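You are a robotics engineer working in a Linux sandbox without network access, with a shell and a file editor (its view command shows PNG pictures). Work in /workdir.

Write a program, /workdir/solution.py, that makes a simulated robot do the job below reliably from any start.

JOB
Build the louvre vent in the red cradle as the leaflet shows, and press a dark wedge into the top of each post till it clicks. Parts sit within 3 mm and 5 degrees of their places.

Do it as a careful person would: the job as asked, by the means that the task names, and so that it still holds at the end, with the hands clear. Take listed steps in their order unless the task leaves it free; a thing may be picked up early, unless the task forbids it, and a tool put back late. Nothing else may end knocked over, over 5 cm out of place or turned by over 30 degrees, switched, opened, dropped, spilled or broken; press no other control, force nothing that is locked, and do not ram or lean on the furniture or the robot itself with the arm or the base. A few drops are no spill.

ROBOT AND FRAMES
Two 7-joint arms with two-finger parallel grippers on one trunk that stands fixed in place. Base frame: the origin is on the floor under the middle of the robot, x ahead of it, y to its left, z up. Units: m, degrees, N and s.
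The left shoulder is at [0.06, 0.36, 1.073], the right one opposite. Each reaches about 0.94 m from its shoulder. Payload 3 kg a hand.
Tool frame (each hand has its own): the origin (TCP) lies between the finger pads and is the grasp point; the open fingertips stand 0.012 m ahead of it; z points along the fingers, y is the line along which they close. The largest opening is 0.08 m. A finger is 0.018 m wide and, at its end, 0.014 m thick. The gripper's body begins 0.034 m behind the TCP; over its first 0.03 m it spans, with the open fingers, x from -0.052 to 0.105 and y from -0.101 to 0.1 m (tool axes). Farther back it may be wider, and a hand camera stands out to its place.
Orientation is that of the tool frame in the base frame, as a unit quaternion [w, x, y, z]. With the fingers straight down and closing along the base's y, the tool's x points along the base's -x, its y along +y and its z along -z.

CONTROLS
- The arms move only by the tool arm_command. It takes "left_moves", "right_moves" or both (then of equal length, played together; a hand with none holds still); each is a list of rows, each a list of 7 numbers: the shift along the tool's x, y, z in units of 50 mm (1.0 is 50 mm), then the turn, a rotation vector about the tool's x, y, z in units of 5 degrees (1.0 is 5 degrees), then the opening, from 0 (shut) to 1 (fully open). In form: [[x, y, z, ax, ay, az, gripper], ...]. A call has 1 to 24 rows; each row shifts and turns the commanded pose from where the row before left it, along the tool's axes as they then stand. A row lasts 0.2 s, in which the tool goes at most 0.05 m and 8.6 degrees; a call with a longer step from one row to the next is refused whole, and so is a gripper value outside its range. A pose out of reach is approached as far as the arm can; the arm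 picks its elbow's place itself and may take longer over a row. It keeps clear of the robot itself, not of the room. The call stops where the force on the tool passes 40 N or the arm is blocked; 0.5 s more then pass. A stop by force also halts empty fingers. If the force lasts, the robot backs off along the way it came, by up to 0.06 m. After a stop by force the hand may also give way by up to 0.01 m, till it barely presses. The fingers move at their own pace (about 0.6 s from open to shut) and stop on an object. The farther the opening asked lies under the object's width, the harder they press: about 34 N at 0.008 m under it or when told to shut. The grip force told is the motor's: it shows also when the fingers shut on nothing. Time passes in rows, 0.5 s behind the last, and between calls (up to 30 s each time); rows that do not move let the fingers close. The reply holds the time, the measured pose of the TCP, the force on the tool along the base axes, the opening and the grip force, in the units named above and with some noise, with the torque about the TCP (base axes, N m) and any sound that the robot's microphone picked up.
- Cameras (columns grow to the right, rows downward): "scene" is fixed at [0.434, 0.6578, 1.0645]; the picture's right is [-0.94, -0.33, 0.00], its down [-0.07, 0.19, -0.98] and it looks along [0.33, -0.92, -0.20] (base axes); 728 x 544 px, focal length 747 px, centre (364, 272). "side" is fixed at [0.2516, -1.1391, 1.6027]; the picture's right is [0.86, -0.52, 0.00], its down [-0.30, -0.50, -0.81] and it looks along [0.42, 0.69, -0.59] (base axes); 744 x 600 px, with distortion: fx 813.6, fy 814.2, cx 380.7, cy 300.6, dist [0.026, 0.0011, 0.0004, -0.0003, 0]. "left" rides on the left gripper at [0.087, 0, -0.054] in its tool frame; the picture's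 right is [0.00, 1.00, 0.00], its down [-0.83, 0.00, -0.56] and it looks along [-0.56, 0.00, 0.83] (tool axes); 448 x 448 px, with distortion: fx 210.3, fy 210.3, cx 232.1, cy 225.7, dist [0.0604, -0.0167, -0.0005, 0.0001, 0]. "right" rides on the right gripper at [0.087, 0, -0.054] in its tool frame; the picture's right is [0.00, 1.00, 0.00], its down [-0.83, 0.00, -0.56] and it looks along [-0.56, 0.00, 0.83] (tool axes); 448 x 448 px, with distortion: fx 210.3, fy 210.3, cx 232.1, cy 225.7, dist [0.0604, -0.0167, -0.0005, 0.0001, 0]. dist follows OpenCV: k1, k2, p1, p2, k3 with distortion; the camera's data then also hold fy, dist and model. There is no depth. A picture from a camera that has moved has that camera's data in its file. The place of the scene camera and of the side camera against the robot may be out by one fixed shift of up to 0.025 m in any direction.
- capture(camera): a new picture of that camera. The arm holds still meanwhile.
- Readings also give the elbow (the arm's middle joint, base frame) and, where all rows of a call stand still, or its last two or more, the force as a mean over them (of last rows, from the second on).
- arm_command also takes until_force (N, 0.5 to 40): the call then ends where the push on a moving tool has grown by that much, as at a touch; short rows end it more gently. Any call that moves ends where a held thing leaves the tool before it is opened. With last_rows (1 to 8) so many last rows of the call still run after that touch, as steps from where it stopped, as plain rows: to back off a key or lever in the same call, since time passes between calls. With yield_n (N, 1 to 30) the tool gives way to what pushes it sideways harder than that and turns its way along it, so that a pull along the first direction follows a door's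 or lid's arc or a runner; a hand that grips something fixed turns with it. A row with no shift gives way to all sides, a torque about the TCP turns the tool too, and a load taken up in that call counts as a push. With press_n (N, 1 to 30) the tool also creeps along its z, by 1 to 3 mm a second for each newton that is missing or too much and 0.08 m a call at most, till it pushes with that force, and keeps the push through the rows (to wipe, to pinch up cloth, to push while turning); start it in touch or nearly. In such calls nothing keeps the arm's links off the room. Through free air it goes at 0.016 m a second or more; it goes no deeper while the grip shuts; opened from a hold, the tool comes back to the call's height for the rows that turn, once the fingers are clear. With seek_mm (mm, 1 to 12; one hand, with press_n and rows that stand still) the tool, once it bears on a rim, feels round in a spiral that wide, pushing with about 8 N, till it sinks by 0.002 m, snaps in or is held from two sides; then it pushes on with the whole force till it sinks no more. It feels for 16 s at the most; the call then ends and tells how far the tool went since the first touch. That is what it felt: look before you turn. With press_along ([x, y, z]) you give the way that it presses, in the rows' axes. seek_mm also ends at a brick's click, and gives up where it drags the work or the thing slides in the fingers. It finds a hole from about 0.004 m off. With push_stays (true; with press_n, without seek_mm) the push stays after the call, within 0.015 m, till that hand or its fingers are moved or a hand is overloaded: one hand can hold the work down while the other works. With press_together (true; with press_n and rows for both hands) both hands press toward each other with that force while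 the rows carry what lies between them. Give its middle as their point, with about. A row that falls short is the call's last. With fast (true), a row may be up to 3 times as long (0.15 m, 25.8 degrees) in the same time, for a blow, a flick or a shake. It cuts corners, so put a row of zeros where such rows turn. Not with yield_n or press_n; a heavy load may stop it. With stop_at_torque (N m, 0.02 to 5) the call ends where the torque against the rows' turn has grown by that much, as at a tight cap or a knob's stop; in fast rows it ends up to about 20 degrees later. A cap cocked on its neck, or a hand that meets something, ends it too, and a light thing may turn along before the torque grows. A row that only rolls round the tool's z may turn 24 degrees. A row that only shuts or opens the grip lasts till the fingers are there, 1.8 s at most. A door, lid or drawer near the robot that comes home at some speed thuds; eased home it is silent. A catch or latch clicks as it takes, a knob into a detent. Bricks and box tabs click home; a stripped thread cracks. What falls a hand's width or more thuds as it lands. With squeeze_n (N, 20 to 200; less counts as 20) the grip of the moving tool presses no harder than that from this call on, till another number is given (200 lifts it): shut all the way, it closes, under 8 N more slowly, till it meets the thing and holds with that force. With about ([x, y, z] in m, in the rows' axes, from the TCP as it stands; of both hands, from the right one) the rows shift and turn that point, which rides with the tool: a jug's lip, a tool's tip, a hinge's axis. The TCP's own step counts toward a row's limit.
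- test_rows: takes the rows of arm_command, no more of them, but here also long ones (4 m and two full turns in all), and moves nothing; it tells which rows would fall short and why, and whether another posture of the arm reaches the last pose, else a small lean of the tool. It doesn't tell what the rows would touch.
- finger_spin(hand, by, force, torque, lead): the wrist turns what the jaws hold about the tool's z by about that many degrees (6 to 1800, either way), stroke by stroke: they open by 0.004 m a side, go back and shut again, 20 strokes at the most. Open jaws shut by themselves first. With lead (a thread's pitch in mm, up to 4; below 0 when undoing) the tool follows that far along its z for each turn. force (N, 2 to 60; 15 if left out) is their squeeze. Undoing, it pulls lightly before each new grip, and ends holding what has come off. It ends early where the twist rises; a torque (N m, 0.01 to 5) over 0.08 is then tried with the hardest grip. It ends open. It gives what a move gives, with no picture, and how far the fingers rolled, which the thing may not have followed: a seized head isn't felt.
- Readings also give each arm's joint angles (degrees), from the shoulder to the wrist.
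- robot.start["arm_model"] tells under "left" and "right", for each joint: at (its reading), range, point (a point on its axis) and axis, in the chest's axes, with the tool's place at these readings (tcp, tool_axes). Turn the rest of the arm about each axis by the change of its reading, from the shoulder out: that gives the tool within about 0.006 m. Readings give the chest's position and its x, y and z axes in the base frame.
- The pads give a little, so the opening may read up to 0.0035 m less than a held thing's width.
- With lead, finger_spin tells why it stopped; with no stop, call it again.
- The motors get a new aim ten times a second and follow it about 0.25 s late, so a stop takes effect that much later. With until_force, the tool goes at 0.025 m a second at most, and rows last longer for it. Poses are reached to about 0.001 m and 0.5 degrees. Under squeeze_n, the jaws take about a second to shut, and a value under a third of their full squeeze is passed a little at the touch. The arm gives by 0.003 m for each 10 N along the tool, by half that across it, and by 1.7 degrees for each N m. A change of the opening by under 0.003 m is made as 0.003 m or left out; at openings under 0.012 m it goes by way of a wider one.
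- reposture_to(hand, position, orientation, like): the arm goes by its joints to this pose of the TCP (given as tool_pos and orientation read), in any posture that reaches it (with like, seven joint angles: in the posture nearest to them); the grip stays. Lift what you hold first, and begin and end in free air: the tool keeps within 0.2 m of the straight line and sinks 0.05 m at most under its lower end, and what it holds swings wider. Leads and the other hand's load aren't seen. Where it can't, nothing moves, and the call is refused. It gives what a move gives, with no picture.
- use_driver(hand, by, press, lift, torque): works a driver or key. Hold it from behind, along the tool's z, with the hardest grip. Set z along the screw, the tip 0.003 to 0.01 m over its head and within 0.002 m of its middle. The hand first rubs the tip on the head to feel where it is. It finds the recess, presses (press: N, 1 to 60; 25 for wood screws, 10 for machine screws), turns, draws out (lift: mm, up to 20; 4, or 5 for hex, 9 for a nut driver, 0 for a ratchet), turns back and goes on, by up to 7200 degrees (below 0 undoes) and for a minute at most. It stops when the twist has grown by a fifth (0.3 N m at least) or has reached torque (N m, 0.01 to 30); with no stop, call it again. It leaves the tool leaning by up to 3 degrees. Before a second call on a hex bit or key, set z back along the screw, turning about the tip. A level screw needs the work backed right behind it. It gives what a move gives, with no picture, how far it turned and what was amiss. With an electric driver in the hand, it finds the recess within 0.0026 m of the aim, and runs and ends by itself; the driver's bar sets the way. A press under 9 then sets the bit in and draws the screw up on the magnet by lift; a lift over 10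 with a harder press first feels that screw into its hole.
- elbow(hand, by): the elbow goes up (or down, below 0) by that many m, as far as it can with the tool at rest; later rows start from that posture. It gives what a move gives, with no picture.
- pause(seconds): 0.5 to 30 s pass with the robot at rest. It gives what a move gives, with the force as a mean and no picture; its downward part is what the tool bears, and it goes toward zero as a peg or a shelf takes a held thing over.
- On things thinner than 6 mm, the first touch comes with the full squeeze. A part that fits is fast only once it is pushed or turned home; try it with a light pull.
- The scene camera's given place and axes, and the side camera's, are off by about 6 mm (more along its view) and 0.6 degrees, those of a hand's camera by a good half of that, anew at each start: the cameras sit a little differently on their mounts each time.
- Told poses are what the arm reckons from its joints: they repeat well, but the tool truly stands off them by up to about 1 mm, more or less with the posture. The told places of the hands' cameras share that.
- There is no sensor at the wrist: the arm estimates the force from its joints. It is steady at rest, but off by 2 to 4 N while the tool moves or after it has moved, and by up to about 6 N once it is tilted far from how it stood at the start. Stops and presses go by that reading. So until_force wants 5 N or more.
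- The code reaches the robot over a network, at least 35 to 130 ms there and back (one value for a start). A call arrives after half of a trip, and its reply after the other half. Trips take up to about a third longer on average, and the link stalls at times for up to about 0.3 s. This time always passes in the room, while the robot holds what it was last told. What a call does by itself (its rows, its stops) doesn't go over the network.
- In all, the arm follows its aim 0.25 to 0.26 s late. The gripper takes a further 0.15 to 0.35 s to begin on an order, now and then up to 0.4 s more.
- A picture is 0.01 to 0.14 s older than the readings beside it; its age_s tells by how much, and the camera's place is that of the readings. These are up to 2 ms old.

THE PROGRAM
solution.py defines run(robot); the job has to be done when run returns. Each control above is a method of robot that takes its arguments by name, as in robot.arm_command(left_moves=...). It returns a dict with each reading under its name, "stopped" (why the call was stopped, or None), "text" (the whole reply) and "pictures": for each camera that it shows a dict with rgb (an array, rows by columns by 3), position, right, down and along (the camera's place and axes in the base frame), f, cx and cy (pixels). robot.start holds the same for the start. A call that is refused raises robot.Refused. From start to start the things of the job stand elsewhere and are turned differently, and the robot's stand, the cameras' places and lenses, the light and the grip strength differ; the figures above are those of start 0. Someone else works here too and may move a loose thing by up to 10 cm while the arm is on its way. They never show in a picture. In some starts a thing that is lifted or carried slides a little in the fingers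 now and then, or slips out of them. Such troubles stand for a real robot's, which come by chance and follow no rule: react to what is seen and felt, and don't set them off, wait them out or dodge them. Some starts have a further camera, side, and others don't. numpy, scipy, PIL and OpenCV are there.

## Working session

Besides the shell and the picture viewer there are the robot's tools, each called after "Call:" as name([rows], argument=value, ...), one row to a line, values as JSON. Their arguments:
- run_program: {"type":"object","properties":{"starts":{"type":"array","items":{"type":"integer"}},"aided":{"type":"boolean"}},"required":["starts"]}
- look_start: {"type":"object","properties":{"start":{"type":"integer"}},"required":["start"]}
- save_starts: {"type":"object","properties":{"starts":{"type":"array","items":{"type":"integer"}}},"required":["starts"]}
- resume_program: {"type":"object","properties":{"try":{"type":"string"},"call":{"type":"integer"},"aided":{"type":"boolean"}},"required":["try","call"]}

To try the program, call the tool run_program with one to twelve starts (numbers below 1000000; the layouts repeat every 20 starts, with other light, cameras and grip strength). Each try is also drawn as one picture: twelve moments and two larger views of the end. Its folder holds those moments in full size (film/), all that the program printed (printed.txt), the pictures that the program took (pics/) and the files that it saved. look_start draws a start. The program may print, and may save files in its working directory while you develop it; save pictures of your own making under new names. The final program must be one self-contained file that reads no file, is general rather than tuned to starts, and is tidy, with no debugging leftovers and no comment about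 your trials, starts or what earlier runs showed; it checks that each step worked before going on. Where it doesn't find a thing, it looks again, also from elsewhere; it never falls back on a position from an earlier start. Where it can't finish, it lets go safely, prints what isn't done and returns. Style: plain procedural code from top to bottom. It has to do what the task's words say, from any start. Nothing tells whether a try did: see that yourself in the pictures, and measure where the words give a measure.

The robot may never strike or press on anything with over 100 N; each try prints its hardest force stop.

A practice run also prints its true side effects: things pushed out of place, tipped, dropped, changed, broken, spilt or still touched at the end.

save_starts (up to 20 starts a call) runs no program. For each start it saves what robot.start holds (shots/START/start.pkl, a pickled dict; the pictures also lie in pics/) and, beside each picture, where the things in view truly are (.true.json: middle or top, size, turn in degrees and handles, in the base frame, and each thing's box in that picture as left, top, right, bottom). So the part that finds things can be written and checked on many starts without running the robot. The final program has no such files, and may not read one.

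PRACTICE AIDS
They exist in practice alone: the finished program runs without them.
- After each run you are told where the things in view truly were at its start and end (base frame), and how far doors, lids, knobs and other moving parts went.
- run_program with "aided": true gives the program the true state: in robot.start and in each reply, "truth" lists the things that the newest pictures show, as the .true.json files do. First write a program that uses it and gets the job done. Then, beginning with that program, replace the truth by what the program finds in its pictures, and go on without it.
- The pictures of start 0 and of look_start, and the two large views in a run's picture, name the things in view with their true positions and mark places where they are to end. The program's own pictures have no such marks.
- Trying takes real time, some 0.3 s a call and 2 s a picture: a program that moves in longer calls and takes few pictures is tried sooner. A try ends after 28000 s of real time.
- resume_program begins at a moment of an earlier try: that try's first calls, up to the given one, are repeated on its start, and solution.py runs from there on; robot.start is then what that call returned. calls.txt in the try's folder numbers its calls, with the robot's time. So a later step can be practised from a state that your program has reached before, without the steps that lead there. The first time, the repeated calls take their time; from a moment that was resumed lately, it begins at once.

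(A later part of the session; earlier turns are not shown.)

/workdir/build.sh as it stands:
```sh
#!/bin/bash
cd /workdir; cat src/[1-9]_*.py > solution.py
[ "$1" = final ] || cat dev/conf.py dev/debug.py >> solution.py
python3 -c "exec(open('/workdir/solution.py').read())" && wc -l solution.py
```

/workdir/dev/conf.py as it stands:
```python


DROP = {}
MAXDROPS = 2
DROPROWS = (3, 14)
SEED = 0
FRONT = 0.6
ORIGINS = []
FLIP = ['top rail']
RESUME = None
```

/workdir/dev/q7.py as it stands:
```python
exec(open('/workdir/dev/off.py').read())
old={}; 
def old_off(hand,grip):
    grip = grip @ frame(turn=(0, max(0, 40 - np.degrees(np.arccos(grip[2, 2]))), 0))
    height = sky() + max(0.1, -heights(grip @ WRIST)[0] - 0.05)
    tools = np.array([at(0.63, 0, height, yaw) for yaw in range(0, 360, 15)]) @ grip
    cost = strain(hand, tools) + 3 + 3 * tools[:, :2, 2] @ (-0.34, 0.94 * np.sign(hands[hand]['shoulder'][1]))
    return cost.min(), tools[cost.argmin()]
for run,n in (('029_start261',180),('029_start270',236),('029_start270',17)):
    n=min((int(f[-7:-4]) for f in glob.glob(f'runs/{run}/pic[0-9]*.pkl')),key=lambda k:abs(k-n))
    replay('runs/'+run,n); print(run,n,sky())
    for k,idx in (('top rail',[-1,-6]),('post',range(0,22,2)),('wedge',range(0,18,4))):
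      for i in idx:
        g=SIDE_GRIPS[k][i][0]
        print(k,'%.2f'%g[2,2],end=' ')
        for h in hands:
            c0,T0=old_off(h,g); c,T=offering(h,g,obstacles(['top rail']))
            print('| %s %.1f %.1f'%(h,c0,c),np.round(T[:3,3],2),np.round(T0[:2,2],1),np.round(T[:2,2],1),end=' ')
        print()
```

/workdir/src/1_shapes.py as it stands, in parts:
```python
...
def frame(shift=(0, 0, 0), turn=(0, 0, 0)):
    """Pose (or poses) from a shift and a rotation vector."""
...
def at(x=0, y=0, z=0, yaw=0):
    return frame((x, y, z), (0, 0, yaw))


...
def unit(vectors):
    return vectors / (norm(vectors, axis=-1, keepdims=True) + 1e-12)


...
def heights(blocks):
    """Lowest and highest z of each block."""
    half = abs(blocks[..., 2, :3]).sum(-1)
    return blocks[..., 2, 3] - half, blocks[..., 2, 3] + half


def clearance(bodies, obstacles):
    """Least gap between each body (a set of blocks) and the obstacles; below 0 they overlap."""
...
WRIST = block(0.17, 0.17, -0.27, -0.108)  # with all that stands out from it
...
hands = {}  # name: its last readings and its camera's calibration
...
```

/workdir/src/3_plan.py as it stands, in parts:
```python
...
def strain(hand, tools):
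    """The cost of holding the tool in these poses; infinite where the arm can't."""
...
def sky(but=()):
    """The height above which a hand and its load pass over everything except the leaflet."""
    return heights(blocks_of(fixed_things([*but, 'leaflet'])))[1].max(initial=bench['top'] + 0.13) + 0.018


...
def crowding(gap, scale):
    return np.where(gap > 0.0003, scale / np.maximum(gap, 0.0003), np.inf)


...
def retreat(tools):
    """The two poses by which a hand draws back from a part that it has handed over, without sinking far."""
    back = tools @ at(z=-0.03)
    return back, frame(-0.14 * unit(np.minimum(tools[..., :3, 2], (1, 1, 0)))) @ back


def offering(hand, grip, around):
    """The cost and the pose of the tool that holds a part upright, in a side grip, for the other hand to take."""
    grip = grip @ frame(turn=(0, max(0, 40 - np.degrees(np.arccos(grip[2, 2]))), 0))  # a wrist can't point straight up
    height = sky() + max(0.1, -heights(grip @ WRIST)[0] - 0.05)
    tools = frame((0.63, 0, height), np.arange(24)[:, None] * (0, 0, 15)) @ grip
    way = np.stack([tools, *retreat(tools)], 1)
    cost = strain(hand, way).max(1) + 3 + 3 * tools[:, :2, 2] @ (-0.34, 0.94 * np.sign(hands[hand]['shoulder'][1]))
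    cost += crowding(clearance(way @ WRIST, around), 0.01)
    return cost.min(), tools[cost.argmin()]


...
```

```bash
cd /workdir; for r in 281 273; do echo == $r; awk '/TESTFLIP top rail/{f=1} /PICK.*wedge/{f=0} f' runs/030_start$r/log.txt | grep -E "PICK|INSERT|SETDOWN|SLIDE|>>>|FIND|locate|end_up|travel|feel|fit top" | cut -c1-165 | head -70; done
```

```text
== 281
>>> TESTFLIP top rail
PICK 145 t=374 top rail right w44 lean -165 x40 z-1 [0.7706 -0.6282 0.7616|26.8 176.7 13.7]
    travel 146 right [ 0.732 -0.617  0.928] q [-32.5, 55.0, 17.8, 54.7, -6.5, 88.2, -2.5] est [ 0.698 87.976 -7.916]
     fit top rail    0.65 (e0.66 c0.68 L1215) d [ 3.7  6.  -3.8] mm [-1.1  0.6  1. ] deg
     fit top rail    0.58 (e0.58 c0.82 L1571) d [ 0.1  0.5 -0.9] mm [-0.2  0.7  0.1] deg
    travel 154 right [0.665 0.02  1.119] q [7.7, 36.4, 37.8, 65.9, -21.2, 84.4, 11.9] est [ 0.677 82.008  1.969]
    travel 158 right [0.665 0.02  1.119] q [58.7, 36.1, -26.9, 114.6, -163.5, 105.6, -170.2] est [   0.518  107.708 -181.566]
     fit top rail    0.46 (e0.48 c0.58 L1394) d [-0.1  0.2  0.2] mm [-0.  -0.   0.2] deg
PICK 159 t=411 top rail left w44 lean 15 x-40 z21 [0.6339 0.0023 1.1365|-6.4 24.2 29.7]
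    travel 160 left [ 0.61  -0.012  1.245] q [29.6, 30.2, 2.6, 49.3, 7.4, 105.2, -116.1] est [   0.705  105.087 -116.656]
     fit top rail    0.48 (e0.49 c0.78 L1425) d [ 1.2 -1.  -1.9] mm [-0.   0.2 -0.5] deg
SETDOWN top rail
>>> the right arm fell short
INSERT 171 t=437 top rail ('bottom rail', 0)
    travel 172 left [ 0.675 -0.218  0.928] q [38.1, 61.1, 10.3, 48.6, -9.7, 55.8, -180.2] est [   0.706   55.239 -183.705]
     fit top rail    0.40 (e0.40 c0.82 L1445) d [-0.  -0.4 -0.5] mm [-0.  -0.3  0.1] deg
    travel 174 left [ 0.674 -0.218  0.933] q [37.6, 60.1, 10.8, 50.2, -9.3, 55.1, -180.2] est [   0.704   54.711 -183.977]
     fit top rail    0.42 (e0.43 c0.76 L1414) d [0.  0.2 0.5] mm [ 0.   0.7 -0.2] deg
    feel [  2.9  -2.6 -10.2] F [ 1.  -1.4  2.2] it sank and bears again, or is held from two sides; the comm
     fit top rail    0.43 (e0.43 c0.76 L1438) d [-0.  -0.4  0.4] mm [-0.   0.7  0.1] deg
     fit top rail    0.41 (e0.42 c0.82 L1390) d [-0.  -0.   0.3] mm [ 0.  -0.1 -0.1] deg
    feel [ 0.3 -1.4 -3. ] F [ 5.3 -3.9 10.7] 
     fit top rail    0.36 (e0.36 c0.76 L1401) d [-0.   0.  -0.1] mm [-0.  -0.9  0.2] deg
     fit top rail    0.42 (e0.43 c0.82 L1413) d [0.  0.  0.2] mm [ 0.  -0.7 -0.3] deg
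    feel [-1.  -1.2 -7.4] F [ 2.5 -1.1  2.5] it sank and bears again, or is held from two sides; the comm
     fit top rail    0.43 (e0.43 c0.76 L1411) d [ 0.  -0.   0.3] mm [ 0.  -0.3 -0. ] deg
>>> the top rail does not go into its seat
INSERT 192 t=491 top rail ('bottom rail', 0)
    travel 193 left [ 0.674 -0.218  0.928] q [36.1, 59.8, 13.4, 51.9, -12.8, 53.5, -178.6] est [   0.702   52.975 -183.626]
     fit top rail    0.43 (e0.43 c0.76 L1412) d [ 0.  -0.1  0.3] mm [ 0.  -0.1 -0. ] deg
    travel 195 left [ 0.674 -0.218  0.931] q [36.1, 59.3, 13.5, 52.5, -12.8, 53.0, -178.5] est [   0.701   52.27  -183.49 ]
     fit top rail    0.42 (e0.43 c0.76 L1413) d [ 0.1 -0.2 -0. ] mm [-0.  -0.2 -0.1] deg
    feel [-2.1  0.8 -9.6] F [ 4.4 -3.4  8. ] 
     fit top rail    0.43 (e0.44 c0.76 L1415) d [0.1 0.1 0.1] mm [ 0.  -0.5  0.1] deg
     fit top rail    0.42 (e0.43 c0.76 L1418) d [ 0.  -0.1  0.1] mm [-0. -0. -0.] deg
    feel [  3.4  -1.1 -10.2] F [ 0.5 -2.   2. ] it sank and bears again, or is held from two sides; the comm
     fit top rail    0.42 (e0.43 c0.76 L1409) d [0.  0.2 0.3] mm [ 0.   0.6 -0.2] deg
     fit top rail    0.42 (e0.43 c0.76 L1402) d [-0.  -0.   0.3] mm [ 0.   0.2 -0. ] deg
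    feel [  0.7  -3.4 -10.6] F [-1.4 -0.1  3.3] it sank and bears again, or is held from two sides; the comm
     fit top rail    0.44 (e0.45 c0.71 L1417) d [ 0.1  0.1 -0.2] mm [ 0.  -1.1  0.2] deg
SETDOWN top rail
    travel 213 left [0.605 0.14  0.808] q [39.3, 32.0, -18.8, 118.8, 50.4, 33.9, 70.7] est [ 0.493 27.759 81.236]
>>> the top rail does not go into its seat
FIND 218 top rail
    travel 219 left [0.565 0.1   0.968] q [44.1, 11.0, -17.2, 121.0, 4.1, 48.4, 24.3] est [ 0.491 48.201 27.29 ]
     locate top rail 0.79 None
PICK 220 t=563 top rail left w44 lean -165 x0 z-1 [0.6057 0.1009 0.7594|128.0 126.2 -1.9]
    travel 221 left [0.606 0.101 0.922] q [37.1, 23.6, -9.7, 108.5, -9.6, 55.7, -56.7] est [  0.546  56.305 -53.99 ]
     fit top rail    0.96 (e0.97 c0.70 L1091) d [-1.5 -0.4  0.9] mm [-0.2  0.7 -0.4] deg
     end_up [0.97, 0.95, 0.62, 0.24] 0.71 
     fit top rail    0.93 (e0.94 c0.74 L1685) d [ 0.6  0.  -0.3] mm [-0.   0.6 -0. ] deg
    travel 229 left [ 0.63  -0.     1.119] q [38.5, 22.1, -7.9, 81.3, 3.1, 76.9, -44.7] est [  0.64   76.968 -43.061]
    travel 230 left [ 0.63  -0.     1.119] q [16.1, 33.2, 5.4, 115.0, 141.7, 115.5, -153.8] est [   0.516  117.039 -151.579]
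     fit top rail    0.68 (e0.76 c0.50 L1366) d [0.4 0.4 0.2] mm [-0.   0.1  0.5] deg
PICK 231 t=589 top rail right w44 lean 0 x-20 z18 [0.6292 -0.0009 1.1200|16.5 21.1 -72.7]
    travel 232 right [0.626 0.009 1.23 ] q [12.3, 19.3, 18.0, 74.2, 18.7, 81.6, -79.0] est [  0.66   83.023 -81.653]
     fit top rail    0.85 (e0.86 c0.82 L1264) d [-1.8  0.1 -2.1] mm [-0.  -0.3 -0.7] deg
INSERT 238 t=602 top rail ('bottom rail', 0)
    travel 239 left [0.47 0.45 1.08] q [-20.0, -22.6, 7.2, 140.9, 3.3, 61.5, -15.2] est [  0.394  61.386 -12.689]
    travel 240 right [ 0.715 -0.233  0.926] q [12.7, 29.2, -1.8, 99.4, 0.9, 51.2, -32.9] est [  0.581  51.228 -32.208]
     fit top rail    0.92 (e0.93 c0.89 L1475) d [0.4 0.5 1.3] mm [ 0.1  0.2 -0.1] deg
    travel 242 right [ 0.718 -0.264  0.928] q [22.5, 30.1, -16.3, 99.2, 10.6, 52.3, 47.6] est [ 0.581 51.635 53.837]
     fit top rail    0.93 (e0.93 c0.82 L1475) d [-0.5 -0.1 -0.1] mm [-0.  -0.1  0. ] deg
    feel [  0.    0.2 -10.9] F [-0.7  0.   0.8] it sank and bears again, or is held from two sides; the comm
     fit top rail    0.92 (e0.92 c0.88 L1441) d [-0.1 -0.2  0. ] mm [ 0.  -0.4 -0. ] deg
     fit top rail    0.96 (e0.97 c0.88 L1448) d [ 0.  -0.   0.1] mm [0. 0. 0.] deg
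== 273
>>> TESTFLIP top rail
PICK 153 t=347 top rail right w44 lean -165 x0 z-1 [0.7671 -0.5402 0.7631|-169.8 20.6 -1.4]
    travel 154 right [ 0.767 -0.54   0.928] q [-4.7, 59.1, -24.7, 48.5, 27.6, 92.3, -11.7] est [ 0.705 89.506 -5.05 ]
     fit top rail    0.65 (e0.65 c0.83 L1277) d [-2.4 -1.8 -1.8] mm [-0.1 -0.3  0.5] deg
     fit top rail    0.54 (e0.54 c0.79 L1594) d [ 0.3 -0.2 -1.1] mm [ 0.9 -0.6  0.1] deg
    travel 162 right [ 0.63  -0.     1.118] q [42.7, 22.2, -13.2, 81.8, 5.0, 76.6, -15.4] est [  0.639  76.557 -12.481]
    travel 163 right [ 0.63  -0.     1.118] q [14.6, 28.9, 14.0, 123.1, 161.8, 111.0, -176.8] est [   0.481  112.526 -171.608]
     fit top rail    0.34 (e0.34 c0.76 L1336) d [ 0.2 -0.5 -0.1] mm [0.  0.4 0. ] deg
PICK 164 t=374 top rail left w44 lean 15 x-60 z21 [0.6288 0.0012 1.1197|-29.3 -12.4 -132.2]
>>> the left arm fell short
    travel 171 left [0.47 0.45 1.08] q [-4.7, -23.0, -7.1, 141.0, -3.3, 61.7, -9.8] est [  0.394  61.664 -12.412]
    travel 172 right [0.63  0.    1.118] q [29.5, 22.0, 3.7, 81.6, -1.5, 76.9, -12.1] est [  0.639  76.863 -12.981]
    travel 173 right [0.63  0.    1.118] q [11.9, 29.2, 16.7, 123.2, 161.1, 110.6, -178.1] est [   0.48   112.431 -171.777]
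     fit top rail    0.34 (e0.34 c0.71 L1331) d [ 0.1  0.  -0.1] mm [-0.   0.2  0.2] deg
PICK 174 t=403 top rail left w44 lean 15 x60 z21 [0.6292 0.0002 1.1191|-29.9 -12.1 -132.4]
    travel 175 left [ 0.597 -0.032  1.229] q [24.4, 25.7, 12.5, 60.2, 4.8, 96.7, -99.0] est [   0.689   97.205 -101.395]
     fit top rail    0.49 (e0.49 c0.74 L1369) d [ 0.5 -0.7 -2. ] mm [ 0.1  0.1 -0.1] deg
INSERT 181 t=416 top rail ('bottom rail', 0)
    travel 182 right [ 0.47 -0.45  1.08] q [-40.4, -25.2, 25.8, 141.0, 12.4, 61.9, -22.5] est [  0.393  60.813 -12.457]
    travel 183 left [ 0.677 -0.17   0.928] q [39.6, 58.7, 7.5, 50.3, -22.0, 66.1, -107.4] est [   0.703   64.984 -109.738]
     fit top rail    0.44 (e0.44 c0.74 L1358) d [-0.2 -0.3 -0.2] mm [-0.   0.1 -0.1] deg
    travel 185 left [ 0.677 -0.171  0.932] q [39.8, 58.9, 7.6, 49.7, -21.9, 66.6, -107.4] est [   0.705   65.641 -109.796]
     fit top rail    0.45 (e0.45 c0.74 L1360) d [-0.1 -0.2  0.1] mm [-0.   0.1  0. ] deg
    feel [-0.4  1.8  0.3] F [-0.1 -1.6  8.7] 
     fit top rail    0.44 (e0.45 c0.82 L1356) d [0.  0.2 0.2] mm [ 0.  -0.1 -0.1] deg
     fit top rail    0.45 (e0.45 c0.78 L1362) d [-0.1 -0.1 -0.2] mm [-0.  -0.1  0. ] deg
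    feel [-1.9 -0.3 -7. ] F [-1.3  0.5  0.6] it sank and bears again, or is held from two sides; the comm
     fit top rail    0.45 (e0.45 c0.74 L1337) d [-0.1  0.2  0.3] mm [ 0.   0.9 -0. ] deg
     fit top rail    0.42 (e0.43 c0.74 L1338) d [-0.1 -0.1 -0.1] mm [-0.   0.1 -0. ] deg
    feel [ 2.1 -0.8 -8.8] F [-0.4 -0.2 10.2] 
     fit top rail    0.43 (e0.44 c0.74 L1335) d [ 0.1 -0.1  0.6] mm [-0.  1.  0.] deg
>>> the top rail does not go into its seat
INSERT 204 t=480 top rail ('bottom rail', 0)
    travel 205 left [ 0.677 -0.171  0.927] q [38.8, 60.2, 9.2, 47.6, -21.7, 68.0, -108.1] est [   0.707   66.758 -110.885]
     fit top rail    0.43 (e0.43 c0.74 L1336) d [-0.   0.1 -0.2] mm [0.  0.1 0.1] deg
    travel 207 left [ 0.677 -0.171  0.931] q [38.7, 60.3, 9.5, 46.9, -21.3, 68.8, -108.5] est [   0.708   67.774 -111.282]
     fit top rail    0.43 (e0.43 c0.78 L1332) d [-0.   0.1 -0. ] mm [ 0.   0.1 -0.1] deg
    feel [-2.2 -0.9 -2.4] F [2.3 4.2 7.8] 
     fit top rail    0.44 (e0.44 c0.74 L1341) d [ 0.   0.1 -0.1] mm [ 0.  -0.1  0.1] deg
     fit top rail    0.44 (e0.45 c0.74 L1336) d [ 0.  -0.   0.1] mm [ 0.   0.2 -0.1] deg
    feel [-0.5 -1.1 -2.7] F [0.5 3.7 7.6] 
     fit top rail    0.43 (e0.44 c0.74 L1327) d [0.  0.  0.1] mm [-0.   0.2 -0.1] deg
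     fit top rail    0.44 (e0.44 c0.78 L1335) d [ 0.1 -0.3  0.1] mm [-0.  -0.4  0. ] deg
    feel [-8.1 -1.4 -4.5] F [0.5 1.2 9.2] 
     fit top rail    0.43 (e0.43 c0.74 L1314) d [-0.   0.2  0.4] mm [0.  1.8 0. ] deg
SETDOWN top rail
    travel 226 left [ 0.604 -0.01   0.809] q [34.8, 42.6, 1.4, 95.0, -13.2, 49.4, -44.9] est [  0.597  49.494 -45.796]
>>> the top rail does not go into its seat
FIND 231 top rail
    travel 232 left [0.566 0.05  0.967] q [37.9, 14.3, -6.6, 116.0, 2.0, 49.7, 30.4] est [ 0.514 49.61  31.886]
     locate top rail 0.75 None
    travel 234 left [0.565 0.181 0.967] q [28.2, 5.7, -8.9, 128.1, 1.2, 46.1, -6.6] est [ 0.459 46.152 -5.738]
     locate top rail 0.76 None
PICK 235 t=573 top rail left w44 lean -165 x0 z-1 [0.6065 0.0505 0.7588|127.0 -127.0 0.2]
    travel 236 left [0.606 0.051 0.921] q [34.4, 28.0, -2.2, 101.0, -12.7, 60.3, -50.3] est [  0.575  60.464 -49.825]
     fit top rail    0.93 (e0.94 c0.72 L1043) d [1.8 0.8 0.2] mm [ 0.1 -0.1 -0.2] deg
     end_up [0.94, 0.9, 0.6, 0.21] 0.69 
     fit top rail    0.93 (e0.94 c0.79 L1576) d [-0.2  0.4  0.1] mm [-0.2 -0.7  0.1] deg
    travel 244 left [ 0.63  -0.     1.118] q [31.8, 21.6, 0.5, 82.2, -0.1, 76.3, -42.6] est [  0.638  76.463 -42.855]
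    travel 245 left [ 0.63  -0.     1.118] q [8.7, 34.2, 13.2, 114.4, 137.3, 113.2, -156.1] est [   0.518  117.175 -151.234]
     fit top rail    0.68 (e0.76 c0.50 L1382) d [-0.   0.  -0.2] mm [0.  0.1 0.1] deg
PICK 246 t=600 top rail right w44 lean 0 x20 z18 [0.6292 -0.0008 1.1187|22.6 -17.7 103.2]
    travel 247 right [0.626 0.009 1.229] q [7.8, 19.6, 24.0, 74.8, 16.0, 80.8, -76.8] est [  0.659  82.845 -80.497]
     fit top rail    0.84 (e0.84 c0.82 L1261) d [ 0.4 -0.1 -2.3] mm [ 0.   0.7 -0.2] deg
INSERT 253 t=613 top rail ('bottom rail', 0)
    travel 254 left [0.47 0.45 1.08] q [-28.5, -23.3, 14.9, 141.0, 7.0, 61.5, -18.1] est [  0.394  61.182 -12.676]
    travel 255 right [ 0.752 -0.141  0.925] q [17.6, 39.9, 0.0, 81.4, -0.1, 58.2, -4.1] est [ 0.64  58.338 -4.067]
     fit top rail    0.93 (e0.93 c0.90 L1354) d [-1.   0.2 -0.5] mm [-0.1 -0.   0.1] deg
    travel 257 right [ 0.753 -0.14   0.93 ] q [17.6, 40.1, 0.1, 80.6, -0.3, 59.3, -4.5] est [ 0.643 59.507 -4.504]
     fit top rail    0.92 (e0.93 c0.90 L1295) d [-0.3 -0.4  0.4] mm [-0.  -0.1 -0.1] deg
```

```bash
cd /workdir; python3 - <<'E'
p='src/3_plan.py'; s=open(p).read()
a=s.index("    height = sky() + max(0.1, -heights(grip @ WRIST)"); b=s.index("    return cost.min(), tools[cost.argmin()]")
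s=s[:a]+'''    height, across = sky() + max(0.1, -heights(grip @ WRIST)[0] - 0.05), -np.sign(hands[hand]['shoulder'][1])
    places = [[(0.63, y * across, height)] for y in (0, 0.07, 0.14)]
    tools = at(yaw=0) @ np.concatenate([frame(place, np.arange(24)[:, None] * (0, 0, 15)) for place in places]) @ grip
    way = np.stack([tools, *retreat(tools)], 1)
    cost = strain(hand, way).max(1) + crowding(clearance(way @ WRIST, around), 0.01)
    cost += 6 - 6 * unit(tools[:, :2, 2]) @ (0.34, 0.94 * across) + 4 * across * tools[:, 1, 3]
'''.replace("at(yaw=0) @ ","").replace("[[(0.63, y * across, height)] for","[(0.63, y * across, height) for")+s[b:]
open(p,'w').write(s)
E
awk 'length>120' src/*; sed -i "s/(('029_start261',180),.*)):/(('029_start261',180),('030_start273',156),('030_start277',200),('029_start270',17)):/; s/range(0,22,2)),('wedge',range(0,18,4))/(0,4,10,20)),/" dev/q7.py; time python3 dev/q7.py
```

```text
029_start261 180 0.9070972476924222
top rail 0.77 | left 1.3 0.6 [ 0.64 -0.04  1.12] [ 0.2 -0.6] [ 0.2 -0.6] | right 1.3 1.3 [0.65 0.17 1.12] [0.2 0.6] [0.3 0.6] 
top rail 0.97 | left 1.3 0.3 [0.62 0.04 1.12] [ 0.2 -0.6] [ 0.2 -0.6] | right 1.3 1.0 [0.61 0.11 1.12] [0.2 0.6] [0.3 0.6] 
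post -0.71 | left 1.0 0.2 [0.63 0.02 1.07] [ 0.2 -0.7] [ 0.2 -0.7] | right 1.0 0.2 [ 0.63 -0.02  1.07] [0.2 0.7] [0.2 0.7] 
post 0.26 | left 0.3 0.4 [0.63 0.01 1.05] [ 0.2 -0.9] [ 0.2 -0.9] | right 0.3 0.5 [ 0.63 -0.01  1.05] [0.2 0.9] [0.2 0.9] 
post 0.71 | left 0.9 0.2 [0.63 0.02 1.11] [ 0.2 -0.7] [ 0.2 -0.7] | right 0.9 0.8 [0.62 0.13 1.11] [0.2 0.7] [0.4 0.6] 
post 0.50 | left 0.4 0.2 [0.63 0.02 1.07] [ 0.2 -0.8] [ 0.2 -0.8] | right 0.4 0.8 [0.62 0.13 1.07] [0.2 0.8] [0.4 0.8] 
030_start273 155 0.906728456017962
top rail 0.77 | left 1.3 0.6 [ 0.64 -0.04  1.12] [ 0.2 -0.6] [ 0.2 -0.6] | right 1.3 1.3 [0.65 0.17 1.12] [0.2 0.6] [0.3 0.6] 
top rail 0.97 | left 1.3 0.3 [0.62 0.04 1.12] [ 0.2 -0.6] [ 0.2 -0.6] | right 1.3 1.0 [0.61 0.11 1.12] [0.2 0.6] [0.3 0.6] 
post -0.71 | left 1.0 0.2 [0.63 0.02 1.07] [ 0.2 -0.7] [ 0.2 -0.7] | right 1.0 0.2 [ 0.63 -0.02  1.07] [0.2 0.7] [0.2 0.7] 
post 0.26 | left 0.3 0.4 [0.63 0.01 1.05] [ 0.2 -0.9] [ 0.2 -0.9] | right 0.3 0.6 [ 0.63 -0.01  1.05] [0.2 0.9] [0.2 0.9] 
post 0.71 | left 0.9 0.2 [0.63 0.02 1.11] [ 0.2 -0.7] [ 0.2 -0.7] | right 0.9 0.7 [0.62 0.06 1.11] [0.2 0.7] [0.4 0.6] 
post 0.50 | left 0.4 0.2 [0.63 0.02 1.07] [ 0.2 -0.8] [ 0.2 -0.8] | right 0.4 0.8 [0.62 0.13 1.07] [0.2 0.8] [0.4 0.8] 
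030_start277 200 0.8970543700854657
top rail 0.77 | left 1.3 1.1 [ 0.65 -0.1   1.11] [ 0.2 -0.6] [ 0.3 -0.6] | right 1.3 0.7 [0.65 0.03 1.11] [0.2 0.6] [0.3 0.6] 
top rail 0.97 | left 1.3 0.5 [0.61 0.03 1.11] [ 0.2 -0.6] [ 0.3 -0.6] | right 1.3 0.3 [ 0.62 -0.04  1.11] [0.2 0.6] [0.2 0.6] 
post -0.71 | left 1.0 0.2 [0.63 0.02 1.06] [ 0.2 -0.7] [ 0.2 -0.7] | right 1.0 0.2 [ 0.63 -0.02  1.06] [0.2 0.7] [0.2 0.7] 
post 0.26 | left 0.3 0.4 [0.63 0.01 1.04] [ 0.2 -0.9] [ 0.2 -0.9] | right 0.3 0.4 [ 0.63 -0.01  1.04] [0.2 0.9] [0.2 0.9] 
post 0.71 | left 0.9 0.4 [0.62 0.01 1.1 ] [ 0.2 -0.7] [ 0.4 -0.6] | right 0.9 0.2 [ 0.63 -0.02  1.1 ] [0.2 0.7] [0.2 0.7] 
post 0.50 | left 0.4 0.3 [0.62 0.01 1.06] [ 0.2 -0.8] [ 0.4 -0.8] | right 0.4 0.2 [ 0.63 -0.02  1.06] [0.2 0.8] [0.2 0.8] 
029_start270 18 0.8895251992861687
top rail 0.77 | left 1.3 1.3 [ 0.65 -0.17  1.1 ] [ 0.2 -0.6] [ 0.3 -0.6] | right 1.3 0.6 [0.64 0.04 1.1 ] [0.2 0.6] [0.2 0.6] 
top rail 0.97 | left 1.3 0.4 [0.62 0.04 1.1 ] [ 0.2 -0.6] [ 0.2 -0.6] | right 1.3 0.3 [ 0.62 -0.04  1.1 ] [0.2 0.6] [0.2 0.6] 
post -0.71 | left 1.0 0.2 [0.63 0.02 1.06] [ 0.2 -0.7] [ 0.2 -0.7] | right 1.0 0.2 [ 0.63 -0.02  1.06] [0.2 0.7] [0.2 0.7] 
post 0.26 | left 0.3 0.4 [0.63 0.01 1.04] [ 0.2 -0.9] [ 0.2 -0.9] | right 0.3 0.4 [ 0.63 -0.01  1.04] [0.2 0.9] [0.2 0.9] 
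post 0.71 | left 0.9 0.3 [0.62 0.01 1.09] [ 0.2 -0.7] [ 0.4 -0.6] | right 0.9 0.2 [ 0.63 -0.02  1.09] [0.2 0.7] [0.2 0.7] 
post 0.50 | left 0.4 0.2 [0.63 0.02 1.05] [ 0.2 -0.8] [ 0.2 -0.8] | right 0.4 0.2 [ 0.63 -0.02  1.05] [0.2 0.8] [0.2 0.8] 
real	0m0.584s
user	0m0.710s
sys	0m0.072s
```

```bash
cd /workdir; sed -i "s/^FLIP = .*/FLIP = []/" dev/conf.py; cat dev/conf.py | tr '\n' ';'; ./build.sh
```

```text
;;DROP = {};MAXDROPS = 2;DROPROWS = (3, 14);SEED = 0;FRONT = 0.6;ORIGINS = [];FLIP = [];RESUME = None;1730 solution.py
```

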